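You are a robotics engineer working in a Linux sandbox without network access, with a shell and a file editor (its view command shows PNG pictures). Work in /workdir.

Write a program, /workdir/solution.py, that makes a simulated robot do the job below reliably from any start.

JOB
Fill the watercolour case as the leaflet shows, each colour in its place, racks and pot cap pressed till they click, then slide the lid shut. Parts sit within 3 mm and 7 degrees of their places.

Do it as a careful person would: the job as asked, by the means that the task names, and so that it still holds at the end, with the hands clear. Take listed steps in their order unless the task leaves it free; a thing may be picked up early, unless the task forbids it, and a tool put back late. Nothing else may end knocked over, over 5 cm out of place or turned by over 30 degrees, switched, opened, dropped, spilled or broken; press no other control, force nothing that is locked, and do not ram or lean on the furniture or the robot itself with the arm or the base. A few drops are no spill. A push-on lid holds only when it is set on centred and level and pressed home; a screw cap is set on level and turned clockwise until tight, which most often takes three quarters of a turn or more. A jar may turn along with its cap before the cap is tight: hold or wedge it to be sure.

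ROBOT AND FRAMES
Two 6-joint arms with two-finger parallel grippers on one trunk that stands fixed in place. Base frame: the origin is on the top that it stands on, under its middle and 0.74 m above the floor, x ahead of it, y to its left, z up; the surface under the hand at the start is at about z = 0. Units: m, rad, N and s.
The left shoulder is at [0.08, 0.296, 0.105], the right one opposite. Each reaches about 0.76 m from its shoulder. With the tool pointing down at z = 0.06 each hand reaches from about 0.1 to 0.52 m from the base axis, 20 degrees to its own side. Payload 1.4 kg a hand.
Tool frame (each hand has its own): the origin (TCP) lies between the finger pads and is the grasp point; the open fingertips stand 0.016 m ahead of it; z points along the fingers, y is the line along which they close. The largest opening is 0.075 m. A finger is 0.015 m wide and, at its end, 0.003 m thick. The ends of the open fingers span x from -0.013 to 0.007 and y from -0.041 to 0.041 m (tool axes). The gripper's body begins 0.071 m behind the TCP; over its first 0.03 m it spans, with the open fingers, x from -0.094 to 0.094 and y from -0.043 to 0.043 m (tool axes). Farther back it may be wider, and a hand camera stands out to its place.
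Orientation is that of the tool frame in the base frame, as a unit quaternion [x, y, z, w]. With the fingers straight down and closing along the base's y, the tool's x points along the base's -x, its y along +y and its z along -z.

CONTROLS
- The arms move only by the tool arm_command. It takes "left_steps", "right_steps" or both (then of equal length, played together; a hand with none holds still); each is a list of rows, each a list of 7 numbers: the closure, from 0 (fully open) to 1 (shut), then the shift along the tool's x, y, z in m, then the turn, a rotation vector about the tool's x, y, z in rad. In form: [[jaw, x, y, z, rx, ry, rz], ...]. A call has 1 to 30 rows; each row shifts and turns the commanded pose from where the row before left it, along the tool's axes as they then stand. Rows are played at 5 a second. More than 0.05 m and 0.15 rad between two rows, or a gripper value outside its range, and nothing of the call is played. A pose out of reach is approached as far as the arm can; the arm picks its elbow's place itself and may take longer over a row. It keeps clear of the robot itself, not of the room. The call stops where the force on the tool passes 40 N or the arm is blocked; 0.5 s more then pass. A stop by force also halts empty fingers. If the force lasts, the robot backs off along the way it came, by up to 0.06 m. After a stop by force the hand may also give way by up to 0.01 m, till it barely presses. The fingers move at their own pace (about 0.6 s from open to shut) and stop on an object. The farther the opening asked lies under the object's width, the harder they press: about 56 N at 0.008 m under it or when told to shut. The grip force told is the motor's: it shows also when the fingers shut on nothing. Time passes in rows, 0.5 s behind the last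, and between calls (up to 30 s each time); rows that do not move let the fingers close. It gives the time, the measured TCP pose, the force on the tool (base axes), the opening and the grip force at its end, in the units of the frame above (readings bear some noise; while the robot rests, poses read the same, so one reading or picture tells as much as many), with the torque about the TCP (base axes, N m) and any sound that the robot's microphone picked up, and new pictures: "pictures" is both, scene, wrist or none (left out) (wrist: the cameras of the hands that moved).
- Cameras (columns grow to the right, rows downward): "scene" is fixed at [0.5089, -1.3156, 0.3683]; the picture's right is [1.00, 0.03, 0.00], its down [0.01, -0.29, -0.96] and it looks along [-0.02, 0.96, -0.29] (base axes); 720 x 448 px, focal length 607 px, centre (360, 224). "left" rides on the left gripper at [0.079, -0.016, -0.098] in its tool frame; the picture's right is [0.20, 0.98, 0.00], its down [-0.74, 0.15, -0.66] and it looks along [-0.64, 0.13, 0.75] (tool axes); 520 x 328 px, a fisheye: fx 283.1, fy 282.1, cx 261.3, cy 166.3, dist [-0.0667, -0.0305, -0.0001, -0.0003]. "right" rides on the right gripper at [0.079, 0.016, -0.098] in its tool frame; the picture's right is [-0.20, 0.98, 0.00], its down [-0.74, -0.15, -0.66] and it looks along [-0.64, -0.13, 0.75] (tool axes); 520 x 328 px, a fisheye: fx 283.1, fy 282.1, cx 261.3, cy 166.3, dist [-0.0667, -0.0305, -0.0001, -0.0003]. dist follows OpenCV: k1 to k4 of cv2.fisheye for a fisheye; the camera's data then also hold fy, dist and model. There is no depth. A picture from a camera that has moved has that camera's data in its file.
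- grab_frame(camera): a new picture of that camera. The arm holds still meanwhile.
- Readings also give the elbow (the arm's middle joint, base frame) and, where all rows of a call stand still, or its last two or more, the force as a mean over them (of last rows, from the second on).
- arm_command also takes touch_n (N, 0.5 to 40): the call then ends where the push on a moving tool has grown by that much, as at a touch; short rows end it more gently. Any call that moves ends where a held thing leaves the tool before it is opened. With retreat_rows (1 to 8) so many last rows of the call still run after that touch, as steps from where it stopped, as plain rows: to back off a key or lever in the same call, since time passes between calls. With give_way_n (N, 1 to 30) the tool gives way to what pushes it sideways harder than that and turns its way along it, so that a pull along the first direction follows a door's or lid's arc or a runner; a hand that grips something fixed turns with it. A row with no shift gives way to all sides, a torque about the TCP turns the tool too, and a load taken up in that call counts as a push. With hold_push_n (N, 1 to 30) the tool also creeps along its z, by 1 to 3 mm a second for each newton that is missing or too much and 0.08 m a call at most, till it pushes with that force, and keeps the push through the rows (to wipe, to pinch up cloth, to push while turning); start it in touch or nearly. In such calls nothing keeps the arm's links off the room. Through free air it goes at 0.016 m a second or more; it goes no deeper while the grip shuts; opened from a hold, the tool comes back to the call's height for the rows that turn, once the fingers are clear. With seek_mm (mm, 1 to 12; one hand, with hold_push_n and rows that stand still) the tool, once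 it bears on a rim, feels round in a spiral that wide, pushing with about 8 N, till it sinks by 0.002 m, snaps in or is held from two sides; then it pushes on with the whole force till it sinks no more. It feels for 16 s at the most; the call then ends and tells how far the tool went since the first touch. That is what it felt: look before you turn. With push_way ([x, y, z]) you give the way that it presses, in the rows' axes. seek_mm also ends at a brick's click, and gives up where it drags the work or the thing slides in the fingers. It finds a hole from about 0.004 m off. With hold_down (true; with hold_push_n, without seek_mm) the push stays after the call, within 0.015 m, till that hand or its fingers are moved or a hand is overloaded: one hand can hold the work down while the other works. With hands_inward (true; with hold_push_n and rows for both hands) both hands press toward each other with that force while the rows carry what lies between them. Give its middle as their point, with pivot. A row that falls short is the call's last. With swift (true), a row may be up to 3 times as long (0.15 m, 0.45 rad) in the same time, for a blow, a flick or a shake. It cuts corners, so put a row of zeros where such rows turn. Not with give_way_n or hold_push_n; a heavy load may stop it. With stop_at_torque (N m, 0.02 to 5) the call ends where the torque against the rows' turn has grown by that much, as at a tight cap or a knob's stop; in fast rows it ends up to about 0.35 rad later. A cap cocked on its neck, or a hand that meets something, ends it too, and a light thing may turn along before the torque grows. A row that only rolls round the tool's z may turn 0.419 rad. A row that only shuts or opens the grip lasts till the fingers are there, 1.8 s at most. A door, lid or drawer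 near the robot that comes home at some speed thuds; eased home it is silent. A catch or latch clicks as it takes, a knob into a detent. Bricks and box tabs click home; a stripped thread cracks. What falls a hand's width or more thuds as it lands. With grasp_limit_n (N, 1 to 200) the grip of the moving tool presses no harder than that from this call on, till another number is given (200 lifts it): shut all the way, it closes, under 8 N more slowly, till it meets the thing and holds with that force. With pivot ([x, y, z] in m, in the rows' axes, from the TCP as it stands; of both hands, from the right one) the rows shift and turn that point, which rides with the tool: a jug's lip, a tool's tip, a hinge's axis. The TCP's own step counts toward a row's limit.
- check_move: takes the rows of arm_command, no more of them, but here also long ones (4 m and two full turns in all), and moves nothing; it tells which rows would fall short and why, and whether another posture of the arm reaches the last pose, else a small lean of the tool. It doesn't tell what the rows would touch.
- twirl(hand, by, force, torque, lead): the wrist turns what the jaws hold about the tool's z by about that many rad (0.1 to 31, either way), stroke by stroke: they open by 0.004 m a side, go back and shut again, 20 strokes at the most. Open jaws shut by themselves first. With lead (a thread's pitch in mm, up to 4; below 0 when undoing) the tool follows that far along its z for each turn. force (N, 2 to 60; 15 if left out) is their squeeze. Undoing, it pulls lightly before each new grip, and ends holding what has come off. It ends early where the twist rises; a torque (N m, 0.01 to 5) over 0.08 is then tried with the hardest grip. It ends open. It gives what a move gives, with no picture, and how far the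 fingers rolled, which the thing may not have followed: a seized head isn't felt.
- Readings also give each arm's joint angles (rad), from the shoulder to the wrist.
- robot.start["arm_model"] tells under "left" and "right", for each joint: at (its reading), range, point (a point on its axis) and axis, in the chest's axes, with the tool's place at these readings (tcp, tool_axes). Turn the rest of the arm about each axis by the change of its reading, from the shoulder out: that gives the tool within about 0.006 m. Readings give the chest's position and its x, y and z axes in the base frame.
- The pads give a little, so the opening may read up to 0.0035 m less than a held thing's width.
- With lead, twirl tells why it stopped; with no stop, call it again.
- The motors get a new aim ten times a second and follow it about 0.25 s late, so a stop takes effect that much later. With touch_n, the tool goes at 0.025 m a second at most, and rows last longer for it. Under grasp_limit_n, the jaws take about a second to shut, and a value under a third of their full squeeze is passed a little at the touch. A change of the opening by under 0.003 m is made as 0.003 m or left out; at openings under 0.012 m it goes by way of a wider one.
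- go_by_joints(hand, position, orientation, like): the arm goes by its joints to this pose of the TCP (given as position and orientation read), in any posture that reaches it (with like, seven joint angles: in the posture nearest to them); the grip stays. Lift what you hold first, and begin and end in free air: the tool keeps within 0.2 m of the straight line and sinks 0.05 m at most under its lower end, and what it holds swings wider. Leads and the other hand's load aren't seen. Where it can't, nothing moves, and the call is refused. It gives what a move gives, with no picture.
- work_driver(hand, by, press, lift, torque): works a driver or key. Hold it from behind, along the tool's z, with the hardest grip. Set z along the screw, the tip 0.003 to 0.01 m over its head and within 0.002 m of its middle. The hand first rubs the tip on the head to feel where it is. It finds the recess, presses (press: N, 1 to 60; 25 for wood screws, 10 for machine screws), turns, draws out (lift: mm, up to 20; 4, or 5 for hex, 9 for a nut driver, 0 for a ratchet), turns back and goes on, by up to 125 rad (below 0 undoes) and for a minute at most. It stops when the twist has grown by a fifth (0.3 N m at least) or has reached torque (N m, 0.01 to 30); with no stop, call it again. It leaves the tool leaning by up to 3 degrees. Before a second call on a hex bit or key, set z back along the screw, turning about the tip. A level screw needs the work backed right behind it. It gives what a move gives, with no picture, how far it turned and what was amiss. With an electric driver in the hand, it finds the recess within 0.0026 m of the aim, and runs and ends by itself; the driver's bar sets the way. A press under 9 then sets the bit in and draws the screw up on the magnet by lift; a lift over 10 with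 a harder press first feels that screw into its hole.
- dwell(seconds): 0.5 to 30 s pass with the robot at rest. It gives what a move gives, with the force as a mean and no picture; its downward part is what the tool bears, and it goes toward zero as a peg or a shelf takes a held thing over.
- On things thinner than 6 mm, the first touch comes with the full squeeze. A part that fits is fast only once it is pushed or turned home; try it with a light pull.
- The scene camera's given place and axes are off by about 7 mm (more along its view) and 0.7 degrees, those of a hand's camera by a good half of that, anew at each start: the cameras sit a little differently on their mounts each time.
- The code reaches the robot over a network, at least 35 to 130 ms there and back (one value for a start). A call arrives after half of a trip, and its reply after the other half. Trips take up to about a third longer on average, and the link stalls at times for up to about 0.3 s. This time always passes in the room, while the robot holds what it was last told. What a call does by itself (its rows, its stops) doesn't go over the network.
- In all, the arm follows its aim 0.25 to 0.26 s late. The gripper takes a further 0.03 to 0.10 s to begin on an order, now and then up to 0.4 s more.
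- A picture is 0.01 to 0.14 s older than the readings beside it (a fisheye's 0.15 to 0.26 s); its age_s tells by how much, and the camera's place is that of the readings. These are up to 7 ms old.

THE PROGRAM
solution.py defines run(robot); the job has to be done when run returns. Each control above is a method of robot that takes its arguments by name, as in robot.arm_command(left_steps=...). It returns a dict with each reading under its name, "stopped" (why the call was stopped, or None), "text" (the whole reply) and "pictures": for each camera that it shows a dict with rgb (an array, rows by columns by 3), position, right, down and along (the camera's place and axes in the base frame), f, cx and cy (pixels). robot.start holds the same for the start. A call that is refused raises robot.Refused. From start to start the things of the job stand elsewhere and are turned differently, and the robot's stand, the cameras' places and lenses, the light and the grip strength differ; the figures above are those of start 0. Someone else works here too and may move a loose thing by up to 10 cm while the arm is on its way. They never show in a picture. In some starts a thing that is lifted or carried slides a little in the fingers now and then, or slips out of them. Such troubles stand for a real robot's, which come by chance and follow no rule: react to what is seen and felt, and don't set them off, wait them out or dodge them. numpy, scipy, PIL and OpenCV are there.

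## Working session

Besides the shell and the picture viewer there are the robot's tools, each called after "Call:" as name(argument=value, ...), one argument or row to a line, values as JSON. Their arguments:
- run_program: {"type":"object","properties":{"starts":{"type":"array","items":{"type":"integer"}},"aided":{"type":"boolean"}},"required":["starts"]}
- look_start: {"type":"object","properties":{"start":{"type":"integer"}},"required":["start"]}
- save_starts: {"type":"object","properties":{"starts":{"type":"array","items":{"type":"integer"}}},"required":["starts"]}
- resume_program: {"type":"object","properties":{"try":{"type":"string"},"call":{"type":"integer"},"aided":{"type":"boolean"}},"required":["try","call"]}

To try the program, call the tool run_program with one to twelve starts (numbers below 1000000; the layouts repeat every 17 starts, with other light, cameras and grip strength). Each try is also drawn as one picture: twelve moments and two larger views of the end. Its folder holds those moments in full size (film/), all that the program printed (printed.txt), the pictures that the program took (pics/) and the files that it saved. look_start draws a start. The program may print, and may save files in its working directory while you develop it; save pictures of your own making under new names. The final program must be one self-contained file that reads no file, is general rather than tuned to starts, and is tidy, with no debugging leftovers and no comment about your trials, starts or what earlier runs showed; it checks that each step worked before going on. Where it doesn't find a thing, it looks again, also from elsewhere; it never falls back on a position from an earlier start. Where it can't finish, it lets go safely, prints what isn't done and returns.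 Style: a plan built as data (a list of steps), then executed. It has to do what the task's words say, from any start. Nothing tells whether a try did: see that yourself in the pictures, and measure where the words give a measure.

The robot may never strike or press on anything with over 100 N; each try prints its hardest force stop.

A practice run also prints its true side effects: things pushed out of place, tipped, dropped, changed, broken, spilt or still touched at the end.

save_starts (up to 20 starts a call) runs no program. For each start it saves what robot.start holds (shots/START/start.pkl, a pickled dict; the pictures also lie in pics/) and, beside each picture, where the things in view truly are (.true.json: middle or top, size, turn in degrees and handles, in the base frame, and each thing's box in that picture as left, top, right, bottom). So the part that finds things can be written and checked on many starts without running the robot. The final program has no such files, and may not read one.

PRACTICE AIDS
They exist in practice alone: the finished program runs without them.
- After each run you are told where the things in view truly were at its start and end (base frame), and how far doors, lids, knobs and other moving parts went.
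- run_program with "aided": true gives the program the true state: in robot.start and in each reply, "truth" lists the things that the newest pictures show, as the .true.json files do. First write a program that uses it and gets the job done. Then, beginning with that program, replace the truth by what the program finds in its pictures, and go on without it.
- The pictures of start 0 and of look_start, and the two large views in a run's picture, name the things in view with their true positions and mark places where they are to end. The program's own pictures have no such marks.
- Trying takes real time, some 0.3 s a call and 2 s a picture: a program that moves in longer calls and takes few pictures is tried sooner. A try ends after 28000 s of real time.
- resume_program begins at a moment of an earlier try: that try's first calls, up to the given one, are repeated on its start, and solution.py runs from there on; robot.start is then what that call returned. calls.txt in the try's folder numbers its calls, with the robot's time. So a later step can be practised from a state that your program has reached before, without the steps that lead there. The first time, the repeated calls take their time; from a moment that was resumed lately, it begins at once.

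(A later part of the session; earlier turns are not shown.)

```bash
cd /workdir
python3 - <<'E'
p='/workdir/src/i_find.py';s=open(p).read()
s=s.replace('''def examine(kind, T, views, spread):''','''def examine(kind, T, views, spread, reaches=(9, 6, 4, 2.5)):''').replace("doubt + VIEW_NOISE, (6, 4, 2.5), paint_at","doubt + VIEW_NOISE, reaches, paint_at")
s=s.replace('''    return max(parts, key=lambda part: part.score)
''','''    return parts[-1] if parts[-1].score > parts[0].score + 0.04 else parts[0]
''')
s=s.replace('''            for part in sorted(found, key=merit, reverse=True):
                if missing() and merit(part) > (0.5 if rest is kind.rests[-1] else 0.57) and vacant(part):
''','''            for part in sorted(found, key=merit, reverse=True):
                least = 0.62 if part.T[2, 2] < 0.7 else 0.5 if rest is kind.rests[-1] else 0.57
                if missing() and merit(part) > least and vacant(part):
''')
open(p,'w').write(s)
p='/workdir/src/a_geometry.py';s=open(p).read()
s=s.replace('''def wrap(''','''def levelled(T):
    """T turned the short way so that one of its axes stands upright."""
    axis = np.abs(T[2, :3]).argmax()
    way = np.cross(T[:3, axis] * np.sign(T[2, axis]), UP)
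    return nudge(T, np.r_[0, 0, 0, unit(way) * np.arcsin(norm(way))])


def wrap(''')
open(p,'w').write(s)
p='/workdir/src/d_arm.py';s=open(p).read()
s=s.replace('''    def look(self, bodies):''','''    def glide(self, *targets, pace=0.012, **options):
        """Lead the tool along straight lines through poses."""
        poses = [self.tool]
        for T in targets:
            start, step = poses[-1], between(poses[-1], T)
            shares = np.linspace(0, 1, 2 + int(max(norm(step[:3]), 0.15 * norm(step[3:])) / max(0.9 * pace, 0.005)))
            poses += [nudge(start, share * step) for share in shares[1:]]
        path = inverse(self.root, np.array(poses[1:]))
        if np.isnan(path).any():
            raise Trouble(f"the {self.name} arm can't reach")
        self.follow(path, pace, **options)

    def grip(self, opening, **options):
        self.opening = opening
        self.play([], still=2, **options)

    def look(self, bodies):''')
open(p,'w').write(s)
E
cat > src/j_grasps.py <<'E'


# ---------------------------------------------------------------- choosing grasps

PAD = np.array([0.00075, 0, 0.0125])    # the point of the pads that takes a part, in the tool frame
HOVER, SPARE = 0.045, 0.014


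@dataclass(eq=False)
class Grasp:
    T: np.ndarray       # the tool in the part's frame
    width: float
    cost: float
    final: bool         # whether the part can be fitted with it


def swung(centre, lever, width, degrees, turn=np.eye(4), most=30):
    """Grasps that close along the y axis of turn and are swung about it from straight down; sizes in mm."""
    poses = turn @ rot_y(np.multiply(degrees, DEG)) @ DOWN
    poses[:, :3, 3] = MM * (centre - poses[:, :3, 2] * lever)
    return [Grasp(T @ pose(-PAD), MM * width, 0.0, abs(angle) <= most) for T, angle in zip(poses, degrees)]


ROUND_ABOUT, FROM_ABOVE = np.arange(-180, 180, 7.5), np.arange(-52.5, 53, 7.5)
GRASPS = {
    "pan": swung((0, 0, 7), (5, 9, 3), 30, ROUND_ABOUT) + swung((0, 0, 7), (5, 9, 3), 20, ROUND_ABOUT, rot_z(np.pi / 2), -1),
    "rack": swung((0, 0, 5), (0, 0, 2.5), 37, FROM_ABOVE),
    "well": swung((0, 0, 8.5), (0, 0, 2.5), 32, ROUND_ABOUT),
    "pot": swung((0, 0, 12), (0, 0, 4), 38, ROUND_ABOUT),
    "cap": swung((0, 0, 5), (0, 0, 1.5), 41, FROM_ABOVE),
    "brush": [grasp for end in HALF_TURN for grasp in swung((0, 0, 0), (0, 0, 0), 9, FROM_ABOVE, rot_z(end))],
    "lid": swung((0, 0, 12), (0, 0, 1), 14, FROM_ABOVE),
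}


def hover(T, height=HOVER):
    """The pose that a tool pose is approached from."""
    return pose(height * unit(UP - T[..., :3, 2])) @ T


def grasp_costs(room, arm, part, T, boxes, spare):
    """For each grasp of a part at T, how awkward it is (infinite: impossible) and which of its equal poses is best."""
    grasps = GRASPS[part.kind.name]
    widths = np.array([grasp.width for grasp in grasps])[:, None]
    tools = (T @ part.kind.symmetry) @ np.array([grasp.T for grasp in grasps])[:, None]
    q = inverse(arm.root, np.array([tools, hover(tools, HOVER / 3), hover(tools)]))
    slack = arm.slack(q).min(0)
    tilt = np.arccos(np.clip(-tools[..., 2, 2], -1, 1))
    costs = np.full(slack.shape, np.inf)
    for width in np.unique(widths):
        chosen = (slack > 0.02) & (tilt < 65 * DEG) & (widths == width)
        if chosen.any():
            gaps = room.clearance(arm, q[:, chosen], width + spare, None, boxes)
            gaps = np.minimum(gaps[0] + 0.002, gaps[1:].min(0))
            costs[chosen] = np.where(gaps > 0.002, ramp(gaps, 0.006, 0.002), np.inf)
    costs += (tilt / (45 * DEG)) ** 2 + 0.6 * ramp(slack, 0.25, 0.02) + np.array([grasp.cost for grasp in grasps])[:, None]
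    costs += 0.03 * np.nan_to_num(np.abs(q[0, ..., 5]) + 3 * np.abs(q[0, ..., 4]))
    return costs.min(1), costs.argmin(1)


def free_spots(room, part, arms):
    """A few places on even ground, clear of other things, that the arms reach with ease."""
    points = bench_points(room) * (1, 1, 0)
    points = points[apply(inv(room.bench), points)[:, 0] > -0.5]
    points[:, 2] = room.ground(points)
    size = norm(part.kind.half[:2])
    rim = points[:, None] + ring(size / MM + 12, 0, ANY, count=16)[:, :3]
    balls = np.c_[points + 0.03 * UP, np.full(len(points), 0.001)][:, None]
    gaps = [room.high_gap(balls) - 0.03] + [norm(points[:, :2] - arm.root[:2]) - 0.1 for arm in room.arms]
    gaps += [box_distance(apply(inv(T), points)[:, :2], MM * np.array(low[:2]), MM * np.array(high[:2])) - 0.0005 * high[2]
             for T, low, high in room.boxes([part]) if high[2] != BOARD_HEIGHT]
    cramped = 3 * ramp(np.min(gaps, 0) - size, 0.04, 0.005) + 3 * (np.ptp(room.ground(rim), axis=1) > 0)
    reaches = [np.abs(norm(points[:, :2] - arm.root[:2]) - 0.33) for arm in arms]
    spots = []
    for reach in reaches * 2 + [np.max(reaches, 0)] * 2:
        costs = cramped + 8 * reach + norm(points - part.middle) + sum(2 * ramp(norm(points - spot), 0.15, 0.05) for spot in spots)
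        if cramped[costs.argmin()] < 3:
            spots.append(points[costs.argmin()])
    return spots


@dataclass
class Move:
    arm: Arm
    grasp: Grasp
    start: np.ndarray       # of the part's equal poses at either end, those that the grasp goes with
    end: np.ndarray
    last: bool              # whether it ends in the seat


def first_move(room, arms, part, seat, beneath=()):
    """The first of the easiest moves, with regrasps where needed, that take a part to a seat (None: upright anywhere)."""
    kind, grasps = part.kind, GRASPS[part.kind.name]

    def options(T, skip=(), spare=SPARE):
        boxes = room.boxes([part, *skip])
        return [T, *map(np.array, zip(*(grasp_costs(room, arm, part, T, boxes, spare) for arm in arms)))]

    def price(a, b):
        return 1.5 + (a[1] + b[1]).min()

    here, goals = options(part.T), []
    if seat is not None:
        goals = [options(seat, beneath, 0.006)]
        goals[0][1] = 2 * goals[0][1] + np.array([0 if grasp.final else np.inf for grasp in grasps])
    ways = [(price(here, goal), goal) for goal in goals]
    if np.isfinite(here[1]).any() and min([cost for cost, _ in ways], default=np.inf) > 3.5:
        yaws = [0] if kind.round else np.arange(0, (2 if kind is BRUSH_KIND else 1) * np.pi, np.pi / 4)
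        places = [pose(spot) @ rot_z(yaw) for spot in free_spots(room, part, arms) for yaw in yaws]
        stands = [options(place @ kind.rests[0]) for place in places]
        onward = [min((price(stand, goal) for goal in goals), default=0) for stand in stands]
        ways += [(price(here, stand) + cost, stand) for stand, cost in zip(stands, onward)]
        if not any(np.isfinite(cost) for cost, _ in ways):
            sides = [options(place @ rot_z(end) @ rest) for place in places for end in HALF_TURN for rest in kind.rests[1:2]]
            ways += [(price(here, side) + min(price(side, stand) + cost for stand, cost in zip(stands, onward)), side)
                     for side in stands + sides]
    cost, there = min(ways, key=lambda way: way[0], default=(np.inf, None))
    if not np.isfinite(cost):
        return None
    best = np.unravel_index((here[1] + there[1]).argmin(), here[1].shape)
    start, end = (T @ kind.symmetry[which[best]] for T, _, which in (here, there))
    move = Move(arms[best[0]], grasps[best[1]], start, end, any(there is goal for goal in goals))
    move.cost = cost
    return move
E
./build.sh; cat > t19.py <<'E'
from dbg2 import *
KN={k.name:k for k in KINDS}
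def getroom(s):
    bench,leaf,boards,case,parts,errs=pickle.load(open(f'room{s}.pkl','rb'));st=pickle.load(open(f'shots/{s}/start.pkl','rb'))
    arms=[Arm(Stub(st),n) for n in('left','right')];room=Room(arms,bench);room.leaflet,room.leaflet_doubt=leaf,(.005,.005)
    room.boards=[Landmark(b,None,None) for b in boards];room.case=Landmark(case,None,None);room.parts=[Part(KN[k],T,colour=c) for k,T,c in parts]
    for a,e in zip(arms,errs): a.errors=e;a.motor=PARKED+(a.motor[0],0,0,0,0,0)
    return room,[a for a in arms if a.errors.any()]
ROW=list(PAINTS)
def seats(room):
    out=[];ps=lambda n:[p for p in room.parts if p.kind.name==n]
    out+=[(p,shift(*(MM*np.array((*r,11))))) for p,r in zip(ps('rack'),RACK_SEATS)]
    un=[c for c in ROW if not any(p.colour==c for p in room.parts)]
    for p in ps('pan'): p.colour=p.colour or un.pop()
    out+=[([p for p in ps('pan') if p.colour==c][0],shift(*(MM*np.array((-41.7+24*(i%5-2),26 if i<5 else -26,13))))) for i,c in enumerate(ROW)]
    out+=[(p,shift(*(MM*np.array((*r,15.4))))) for p,r in zip(ps('well'),WELL_SEATS)]
    out+=[(ps('pot')[0],shift(.083,.0278,.0154)),(ps('cap')[0],shift(.083,.0278,.032)),(ps('brush')[0],shift(-.038,0,.027)),(ps('lid')[0],shift(.004,0,.042))]
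    return out
if __name__=='__main__':
  for s in map(int,sys.argv[1:]):
    room,arms=getroom(s);txt='';t0=time.time()
    for p,seat in seats(room):
        T=room.case.T@seat;chain='';r=min(norm(p.middle[:2]-a.root[:2]) for a in arms)
        for k in range(4):
            m=first_move(room,arms,p,T,[q for q in room.parts if q.seat is not None and q.kind.name in('rack','pot')])
            if m is None: chain+='X';break
            tl=[np.arccos(-(P@m.grasp.T)[2,2])/DEG for P in(m.start,m.end)]
            chain+=m.arm.name[0]+'%d>%d'%tuple(np.round(tl))+('' if m.last else '(%.1f)'%m.cost);p.T=m.end
            if m.last: break
        p.T,p.seat=T,seat
        if chain[1:]!='0>0' and (len(chain)>7 or 'X' in chain): txt+=' %s@%.2f:%s'%(p.colour or p.kind.name,r,chain)
    print(s,'%.0fs'%(time.time()-t0),txt)
E
python3 t18.py 12 >/dev/null; python3 t19.py 0 1 2 3 4 5 6 7 8 >o1 & python3 t19.py 9 10 11 12 13 14 15 16 >o2; wait; cat o1 o2
```

```text
0 3s  well@0.72:X pot@0.65:r45>45(5.0)r0>0 lid@0.66:X
1 3s  orange@0.44:r4>15(3.6)r0>0 brown@0.08:r23>23(3.6)r0>0 well@0.74:X lid@0.71:X
2 4s  brown@0.15:l0>0(7.3)r52>37(5.7)r0>0
3 3s  well@0.64:r45>45(6.0)r0>0 brush@0.62:X lid@0.75:X
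4 4s  orange@0.46:r14>30(3.7)r0>0 purple@0.12:r10>8(3.2)r0>0 well@0.64:r39>38(4.6)r8>8 pot@0.65:r46>45(5.1)r8>8 brush@0.64:X lid@0.68:X
5 3s  purple@0.12:X teal@0.13:r14>8(3.8)r0>0 brown@0.09:r8>8(3.2)r0>0 well@0.70:X brush@0.61:X lid@0.66:X
6 3s  yellow@0.10:r0>0(3.8)r15>15 purple@0.21:r34>37(5.1)r8>8 well@0.62:r38>38(4.5)r0>0 cap@0.73:X brush@0.63:X lid@0.68:X
7 5s  yellow@0.20:l0>0(3.1)r0>0 pink@0.46:l9>15(3.9)r0>0 purple@0.17:l0>0(3.1)r0>0
8 4s  orange@0.54:X pink@0.46:l21>23(4.0)l0>0 brush@0.33:l15>0(6.6)l0>0
9 3s 
10 3s  teal@0.11:r26>37(4.8)r0>0 brown@0.08:r30>30(4.2)r0>0 pot@0.71:X cap@0.71:X lid@0.75:X
11 5s  well@0.19:r8>8(3.1)l0>0 brush@0.32:l15>0(6.7)l0>0
12 2s  red@0.08:X pot@0.71:X brush@0.62:X lid@0.68:X
13 6s  blue@0.52:l30>30(8.3)r52>37(5.9)l0>0 black@0.42:l0>0(7.0)l45>45(5.3)l0>0
14 2s  blue@0.61:r46>30(8.7)r45>45(5.3)r0>0 black@0.55:r26>38(4.4)r0>0 lid@0.56:r31>38(4.3)r0>0
15 4s  red@0.22:r25>38(4.1)r0>0 purple@0.08:r8>8(3.2)r0>0 green@0.45:r13>30(3.9)r0>0 well@0.68:r48>45(6.0)r8>8 cap@0.64:r39>38(6.5)r0>0 lid@0.76:X
16 3s  yellow@0.12:r0>0(3.2)r0>0 blue@0.48:r15>15(3.6)r0>0 well@0.75:X cap@0.67:r45>45(6.5)r0>0 lid@0.67:X
```

```bash
cd /workdir && ls && wc -l src/*.py
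```

```text
an4.pkl
an4.py
an4b.py
bak
base.py
build.sh
c1.pkl
c1.py
c2.pkl
c2.py
cal.pkl
cal0.pkl
cal1.pkl
cal10.pkl
cal11.pkl
cal12.pkl
cal13.pkl
cal14.pkl
cal15.pkl
cal16.pkl
cal2.pkl
cal3.pkl
cal4.pkl
cal5.pkl
cal6.pkl
cal7.pkl
cal8.pkl
cal9.pkl
cam.py
cand0.pkl
cand1.pkl
cand10.pkl
cand11.pkl
cand12.pkl
cand13.pkl
cand14.pkl
cand15.pkl
cand16.pkl
cand2.pkl
cand3.pkl
cand4.pkl
cand5.pkl
cand6.pkl
cand7.pkl
cand8.pkl
cand9.pkl
dbg.py
dbg2.py
ex1.py
ex2.py
ex3.py
ex4.py
ex5.py
ex6.py
fake.py
fit.py
lf.py
lib.py
lst.py
mont.py
mp.py
o1
o2
pics
room0.pkl
room1.pkl
room10.pkl
room11.pkl
room12.pkl
room13.pkl
room14.pkl
room15.pkl
room16.pkl
room2.pkl
room3.pkl
room4.pkl
room5.pkl
room6.pkl
room7.pkl
room8.pkl
room9.pkl
runs
shots
solution.py
src
start0
survey.pkl
t1.py
t10.py
t11.py
t12.py
t13.py
t14.py
t15.py
t16.py
t17.py
t18.py
t19.py
t2.py
t3.py
t4.py
t5.py
t6.py
t7.py
t8.py
t9.py
t_reach.py
t_scene.py
t_show.py
  234 src/a_geometry.py
  415 src/b_vision.py
  109 src/c_scene.py
  154 src/d_arm.py
   92 src/e_calibration.py
  133 src/f_parts.py
  146 src/g_room.py
   91 src/h_survey.py
  110 src/i_find.py
  124 src/j_grasps.py
 1608 total
```

```bash
cd /workdir && cat src/a_geometry.py src/d_arm.py
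```

```text
"""Fill the watercolour case as its leaflet shows and slide the lid shut.

The hand cameras do the measuring: wire models of the case and its parts are fitted to the edges
in their pictures, which also calibrates the soft arms. The job is the list PLAN at the end.
Poses are 4 x 4 matrices in the base frame; a part's origin is the middle of its underside.
"""
from dataclasses import dataclass
from functools import cache

import cv2
import numpy as np
from scipy.linalg import block_diag
from scipy.spatial.transform import Rotation

MM = 0.001
DEG = np.pi / 180
UP = np.array([0.0, 0.0, 1.0])


class Trouble(Exception):
    """A step did not work out."""


# ---------------------------------------------------------------- poses (most take stacks of them)

def pose(at=(0, 0, 0), turn=None):
    at = np.asarray(at, float)
    T = np.tile(np.eye(4), at.shape[:-1] + (1, 1))
    T[..., :3, 3] = at
    if turn is not None:
        T[..., :3, :3] = turn
    return T


def shift(x=0.0, y=0.0, z=0.0):
    return pose(np.stack(np.broadcast_arrays(x, y, z), -1))


def spin(axis, angle):
    T = np.tile(np.eye(4), np.shape(angle) + (1, 1))
    a, b = (axis + 1) % 3, (axis + 2) % 3
    T[..., a, a] = T[..., b, b] = np.cos(angle)
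    T[..., b, a] = np.sin(angle)
    T[..., a, b] = -np.sin(angle)
    return T


def rot_x(angle):
    return spin(0, angle)


def rot_y(angle):
    return spin(1, angle)


def rot_z(angle):
    return spin(2, angle)


def rot(vector):
    return pose(turn=cv2.Rodrigues(np.array(vector, float))[0])


def flat(x, y, yaw, z=0.0):
    return shift(x, y, z) @ rot_z(yaw)


def inv(T):
    turn = np.swapaxes(T[..., :3, :3], -1, -2)
    return pose(-(turn @ T[..., :3, 3:])[..., 0], turn)


def apply(T, points):
    moved = np.asarray(points) @ np.swapaxes(T[..., :3, :3], -1, -2)
    return moved + (T[..., :3, 3] if np.ndim(points) == 1 else T[..., None, :3, 3])


def rotvec(T):
    return Rotation.from_matrix(T[..., :3, :3]).as_rotvec()


def nudge(T, step):
    """T shifted by step[:3] and turned about its own origin by step[3:], in base axes."""
    return pose(T[:3, 3] + step[:3], rot(step[3:])[:3, :3] @ T[:3, :3])


def between(A, B):
    """The nudge that takes A to B."""
    return np.concatenate([B[..., :3, 3] - A[..., :3, 3], rotvec(B @ inv(A))], -1)


def yaw_of(T):
    return np.arctan2(T[..., 1, 0], T[..., 0, 0])


def tilt_of(T):
    return np.arccos(np.clip(T[..., 2, 2], -1, 1))


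def level(T, z=0.0):
    return flat(*T[:2, 3], yaw_of(T), z)


def levelled(T):
    """T turned the short way so that one of its axes stands upright."""
    axis = np.abs(T[2, :3]).argmax()
    way = np.cross(T[:3, axis] * np.sign(T[2, axis]), UP)
    return nudge(T, np.r_[0, 0, 0, unit(way) * np.arcsin(norm(way))])


def wrap(angle, period=2 * np.pi):
    return (angle + period / 2) % period - period / 2


def norm(v):
    return np.sqrt((np.asarray(v) ** 2).sum(-1))


def unit(v):
    return v / (norm(v)[..., None] + 1e-12)


def ramp(value, low, high):
    return np.clip((value - low) / (high - low), 0, 1)


def combinations(*choices):
    """Every combination of the choices, as one flat array for each."""
    return [grid.ravel() for grid in np.meshgrid(*choices, indexing="ij")]


def box_distance(points, low, high):
    """Signed distance of points from an axis-aligned box."""
    d = np.maximum(np.asarray(low) - points, points - np.asarray(high))
    return norm(np.maximum(d, 0)) + np.minimum(d.max(-1), 0)


def ball_gap(balls, others):
    """The least gap between two sets of balls (x, y, z, radius)."""
    apart = norm(balls[..., :, None, :3] - others[..., None, :, :3])
    return (apart - balls[..., :, None, 3] - others[..., None, :, 3]).min((-1, -2))


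def placed(T, balls):
    centres = apply(T, balls[:, :3])
    return np.concatenate([centres, np.broadcast_to(balls[:, 3:], centres.shape[:-1] + (1,))], -1)


DOWN = rot_y(np.pi)


# ---------------------------------------------------------------- arm kinematics
# Joints: base yaw, shoulder, elbow, wrist pitch, wrist yaw, roll; the same signs for both arms.

SHOULDER, UPPER_ARM, FOREARM, WRIST = 0.02, 0.264, (0.245, 0.06), 0.074
TOOL = np.array([0.044, 0.0, 0.1662])
JOINT_LOW = np.array([-2.58, -1.53, 0.25, -1.535, -1.53, -2.055])
JOINT_HIGH = np.array([2.58, 2.05, 3.05, 1.535, 1.53, 2.055])
JOINT_AXES = (2, 1, 1, 1, 0, 2)


def links(root, q):
    """The frames that the six joints turn, and the tool's."""
    q = np.moveaxis(q, -1, 0)
    base = pose(root) @ rot_z(q[0])
    shoulder = base @ shift(SHOULDER) @ rot_y(q[1])
    elbow = shoulder @ shift(z=UPPER_ARM) @ rot_y(q[2] - np.pi / 2)
    pitch = elbow @ shift(FOREARM[0], 0, FOREARM[1]) @ rot_y(q[3] - np.pi / 2)
    centre = pitch @ shift(z=-WRIST) @ rot_x(q[4])
    roll = centre @ rot_z(q[5])
    return base, shoulder, elbow, pitch, centre, roll, roll @ DOWN @ pose(TOOL)


def forward(root, q):
    return links(root, q)[-1]


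def inverse(root, T):
    """Joint angles for a tool pose; not a number where it is too far away."""
    centre = apply(T, -TOOL) - root
    yaw = np.arctan2(centre[..., 1], centre[..., 0])
    M = rot_z(-yaw) @ T @ DOWN
    pitch = np.arctan2(M[..., 0, 2], M[..., 2, 2])
    r = norm(centre[..., :2]) - SHOULDER + WRIST * np.sin(pitch)
    z = centre[..., 2] + WRIST * np.cos(pitch)
    fore = np.hypot(*FOREARM)
    cosine = (r * r + z * z - UPPER_ARM ** 2 - fore ** 2) / (2 * UPPER_ARM * fore)
    bend = np.where(np.abs(cosine) <= 1, np.arccos(np.clip(cosine, -1, 1)), np.nan)
    shoulder = np.arctan2(r, z) - np.arctan2(fore * np.sin(bend), UPPER_ARM + fore * cosine)
    elbow = bend + np.arctan2(FOREARM[1], FOREARM[0])
    return np.stack([yaw, shoulder, elbow, pitch - shoulder - elbow + np.pi,
                     -np.arcsin(np.clip(M[..., 1, 2], -1, 1)), np.arctan2(M[..., 1, 0], M[..., 1, 1])], -1)


def twists(frames, axes, point):
    """As columns, the nudges of a point that turns about an axis of each frame give."""
    return np.array([[*np.cross(F[:3, axis], point - F[:3, 3]), *F[:3, axis]] for F, axis in zip(frames, axes)]).T


def jacobian(root, q, point):
    return twists(links(root, q), JOINT_AXES, point)


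# The robot as balls (x, y, z, radius). The hand's are in the tool frame, a finger's y from its pad.
FINGER_BALLS = MM * np.array([
    [4.5, 1.3, 14, 2], [-3, 1.3, 14, 2], [4.5, 2, 6, 2.5], [-8, 2, 6, 2.5], [4, 2.5, -2, 3],
    [-11, 2.5, -2, 3], [3, 3.5, -11, 4], [-14, 3.5, -11, 4], [2, 5.5, -21, 6], [-18, 5.5, -21, 6],
    [0, 8, -32, 8], [-22, 8, -32, 8], [-3, 11, -45, 11], [-27, 11, -45, 11],
    [-3, 12, -60, 12], [-45, 11, -50, 11], [-65, 12, -61, 12], [-83, 12, -66, 11]])
BODY_BALLS = MM * np.array(
    [[x, y, -80, 12] for x in (0, -28, -56, -83) for y in (-33, 0, 33)]
    + [[-44, 0, z, 36] for z in (-112, -140, -170)] + [[x, 0, -108, 10] for x in (5, 30, 55)])
CAMERA_BALL = MM * np.array([87, 0, -107, 21])
HAND_OUTLINE = MM * np.array([[0, 0, -20, 55], [-45, 0, -80, 65], [-44, 0, -150, 42], [20, 0, -95, 50], [85, 0, -107, 40]])
UPPER_BALLS = np.array([[0, 0, z, 0.04] for z in np.linspace(0, UPPER_ARM, 7)])
FORE_BALLS = np.array([[x, 0, FOREARM[1], 0.038] for x in np.linspace(0.03, FOREARM[0], 6)])
MOTOR_BALLS = np.array([[0.035, 0, -WRIST, 0.038], [0.072, 0, -WRIST, 0.04]])
PILLAR_BALLS = np.array([[0, 0, -0.09, 0.038], [0, 0, -0.06, 0.038]])
MAST_BALLS = np.array([[0, 0, 0.015, 0.052], [0, 0, 0.06, 0.045]]
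                      + [[-0.31 * s, 0, 0.07 + 0.95 * s, 0.026] for s in np.arange(0.03, 0.75, 0.035)])


def hand_balls(side, gap):
    camera = CAMERA_BALL + (0, -0.018 * side, 0, 0)
    return np.vstack([(FINGER_BALLS + (0, gap / 2, 0, 0)) * (1, s, 1, 1) for s in (1, -1)]
                     + [BODY_BALLS, camera])


def arm_balls(root, q):
    """Balls round the pillar and upper arm, balls round the forearm and wrist, and the tool pose."""
    base, shoulder, elbow, pitch, _, _, tool = links(root, q)
    upper = np.concatenate([placed(base, PILLAR_BALLS), placed(shoulder, UPPER_BALLS)], -2)
    return upper, np.concatenate([placed(elbow, FORE_BALLS), placed(pitch, MOTOR_BALLS)], -2), tool



# ---------------------------------------------------------------- one arm

FULL_GAP = 0.075
PLAY = 0.001 * np.array([3.5, 1, 0.5, 2.5, 3.5, 2])      # a link trails its motor by this much
FRICTION = 0.001 * np.array([5, 17, 12, 14, 14, 14])     # a motor trails its aim by this much
OFFSETS, SAG, MOUNT = slice(0, 6), slice(6, 9), slice(9, 15)
ERROR_DOUBT = np.array([0.03] + [0.05] * 5 + [0.03] * 3 + [0.004] * 3 + [0.012] * 3)


def levers(q):
    """How far out the hand hangs from the shoulder, the elbow and the wrist, in the joints' places."""
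    slope = q[..., 1] + q[..., 2] - np.pi / 2
    wrist = -0.13 * np.sin(slope + q[..., 3] - np.pi / 2)
    elbow = wrist + FOREARM[0] * np.cos(slope) + FOREARM[1] * np.sin(slope)
    return np.stack([elbow + UPPER_ARM * np.sin(q[..., 1]), elbow, wrist], -1)


class Arm:
    """An arm with what is known of its errors. Joint angles are the links' true ones unless named motor or aim."""

    def __init__(self, robot, name):
        self.robot, self.name, self.side = robot, name, 1 if name == "left" else -1
        points = robot.start["arm_model"][name]["point"]
        self.root = np.round(robot.start["chest position"], 2) * (1, 1, 0) + (*points[0][:2], robot.start["chest position"][2])
        self.errors = np.zeros(len(ERROR_DOUBT))
        self.motor, self.way = None, np.zeros(6)
        self.read(robot.start)
        self.nominal_mount = inv(forward(self.root, self.motor)) @ View(robot.start["pictures"][name]).T
        self.aim, self.synced = self.motor.copy(), False
        self.opening, self.stopped = self.gap, None
        self.held = self.hold = None    # the part in the fingers, and its pose in the tool frame
        self.gain = np.ones(3)          # the camera's white balance
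        self.probe = View(robot.start["pictures"][name])    # to try out what a picture would show
        self.probe.T = self.mount
        self.probe.blocked |= self.probe.cover([np.vstack(finger_hulls(gap)[:4]) for gap in (0, FULL_GAP)] + finger_hulls(0)[4:], 4)
        self.probe.blocked[:12] = self.probe.blocked[-12:] = True

    def read(self, reply):
        j, s = reply[self.name + "_joint angles"], self.side
        motor = np.array([-s * j[0], j[1], j[3], j[4], s * (j[5] - np.pi / 2), s * j[6]])
        position = forward(self.root, motor)[:3, 3]
        J = jacobian(self.root, motor, position)[:3]
        motor += J.T @ np.linalg.solve(J @ J.T + 0.02 * np.eye(3), reply[self.name + "_position"] - position)
        if self.motor is not None:
            self.way = np.clip(self.way + (motor - self.motor) / np.maximum(PLAY, 0.002), -1, 1)
        self.motor, self.reply = motor, reply
        self.gap = reply[self.name + "_finger_gap"]
        self.force = np.array(reply[self.name + "_contact_force"])

    def bend(self, q):
        """True minus motor angles, without the play."""
        bend = np.zeros(np.shape(q)) + self.errors[OFFSETS]
        bend[..., 1:4] += self.errors[SAG] * levers(q)
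        return bend

    def joints(self, motor, way):
        return motor + self.bend(motor) - PLAY * way

    @property
    def q(self):
        return self.joints(self.motor, self.way)

    @property
    def tool(self):
        return forward(self.root, self.q)

    @property
    def mount(self):
        return nudge(self.nominal_mount, self.errors[MOUNT])

    def slack(self, q):
        """How far the motors stay from their limits at these angles; -1 where there are none."""
        motor = q - self.bend(q)
        return np.nan_to_num(np.minimum(motor - JOINT_LOW, JOINT_HIGH - motor).min(-1), nan=-1)

    def balls(self):
        upper, fore, tool = arm_balls(self.root, self.q)
        return np.vstack([upper, fore, placed(tool, hand_balls(self.side, self.gap))])

    def outline(self):
        """Fewer and larger balls round the arm."""
        upper, fore, tool = arm_balls(self.root, self.q)
        return np.vstack([upper, fore, placed(tool, HAND_OUTLINE)])

    def sync(self):
        """Aim the motors at where they stand, so that their aim is known again."""
        motor = np.clip(self.motor, JOINT_LOW + 0.01, JOINT_HIGH - 0.01)
        T = forward(self.root, motor)
        self.read(self.robot.go_by_joints(hand=self.name, position=T[:3, 3].tolist(),
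                                          orientation=Rotation.from_matrix(T[:3, :3]).as_quat().tolist()))
        self.aim, self.synced = motor, True

    def play(self, aims, pace=0.04, still=0, **options):
        """Lead the motors' aim through a list of angles, by at most pace metres a row."""
        path = [self.aim]
        for aim in np.clip(np.reshape(aims, (-1, 6)), JOINT_LOW, JOINT_HIGH):
            poses = forward(self.root, np.linspace(path[-1], aim, 9))
            steps = between(poses[:-1], poses[1:])
            count = 8 * max(norm(steps[:, :3]).max() / pace, norm(steps[:, 3:]).max() / min(0.135, 5 * pace))
            path += list(np.linspace(path[-1], aim, int(count) + 2)[1:])
        poses = forward(self.root, np.array(path + path[-1:] * still))
        steps = inv(poses[:-1]) @ poses[1:]
        rows = np.c_[np.full(len(steps), np.clip(1 - self.opening / FULL_GAP, 0, 1)), steps[:, :3, 3], rotvec(steps)]
        for first in range(0, len(rows), 30):
            reply = self.robot.arm_command(**{self.name + "_steps": rows[first:first + 30].tolist()}, **options)
            self.read(reply)
            self.aim, self.stopped = path[min(first + 30, len(path) - 1)], reply["stopped"]
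            if self.stopped or np.abs(self.aim - self.motor).max() > 0.25:
                self.aim, self.synced = self.motor.copy(), False
                raise Trouble(f"the {self.name} arm was stopped: {self.stopped or 'it fell short'}")

    def follow(self, path, pace=0.04, still=1, **options):
        """Lead the links through a list of angles, aiming ahead of them by the friction and the play."""
        aims, last, lead = [], self.q, self.aim - self.motor + PLAY * self.way
        for q in path:
            lead = np.where(np.abs(q - last) > 0.002, np.sign(q - last) * (FRICTION + PLAY), lead)
            last = np.where(np.abs(q - last) > 0.002, q, last)
            aims.append(q - self.bend(q - self.bend(q)) + lead)
        self.play(aims, pace, still, **options)

    def glide(self, *targets, pace=0.012, **options):
        """Lead the tool along straight lines through poses."""
        poses = [self.tool]
        for T in targets:
            start, step = poses[-1], between(poses[-1], T)
            shares = np.linspace(0, 1, 2 + int(max(norm(step[:3]), 0.15 * norm(step[3:])) / max(0.9 * pace, 0.005)))
            poses += [nudge(start, share * step) for share in shares[1:]]
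        path = inverse(self.root, np.array(poses[1:]))
        if np.isnan(path).any():
            raise Trouble(f"the {self.name} arm can't reach")
        self.follow(path, pace, **options)

    def grip(self, opening, **options):
        self.opening = opening
        self.play([], still=2, **options)

    def look(self, bodies):
        """A picture, in which the balls bodies stand in the way."""
        view = View(self.robot.grab_frame(camera=self.name)["pictures"][self.name])
        view.arm, view.motor, view.way, view.gap, view.bodies = self, self.motor, self.way, self.gap, bodies
        self.locate(view)
        self.mask(view)
        return view

    def locate(self, view):
        view.tool = forward(self.root, self.joints(view.motor, view.way))
        view.T = view.tool @ self.mount

    def mask(self, view):
        view.balance(self.gain)
        fingers = view.cover([apply(view.tool, hull) for hull in finger_hulls(view.gap)], 3)
        view.blocked = view.off_lens | fingers | view.cover_balls(view.bodies)
```

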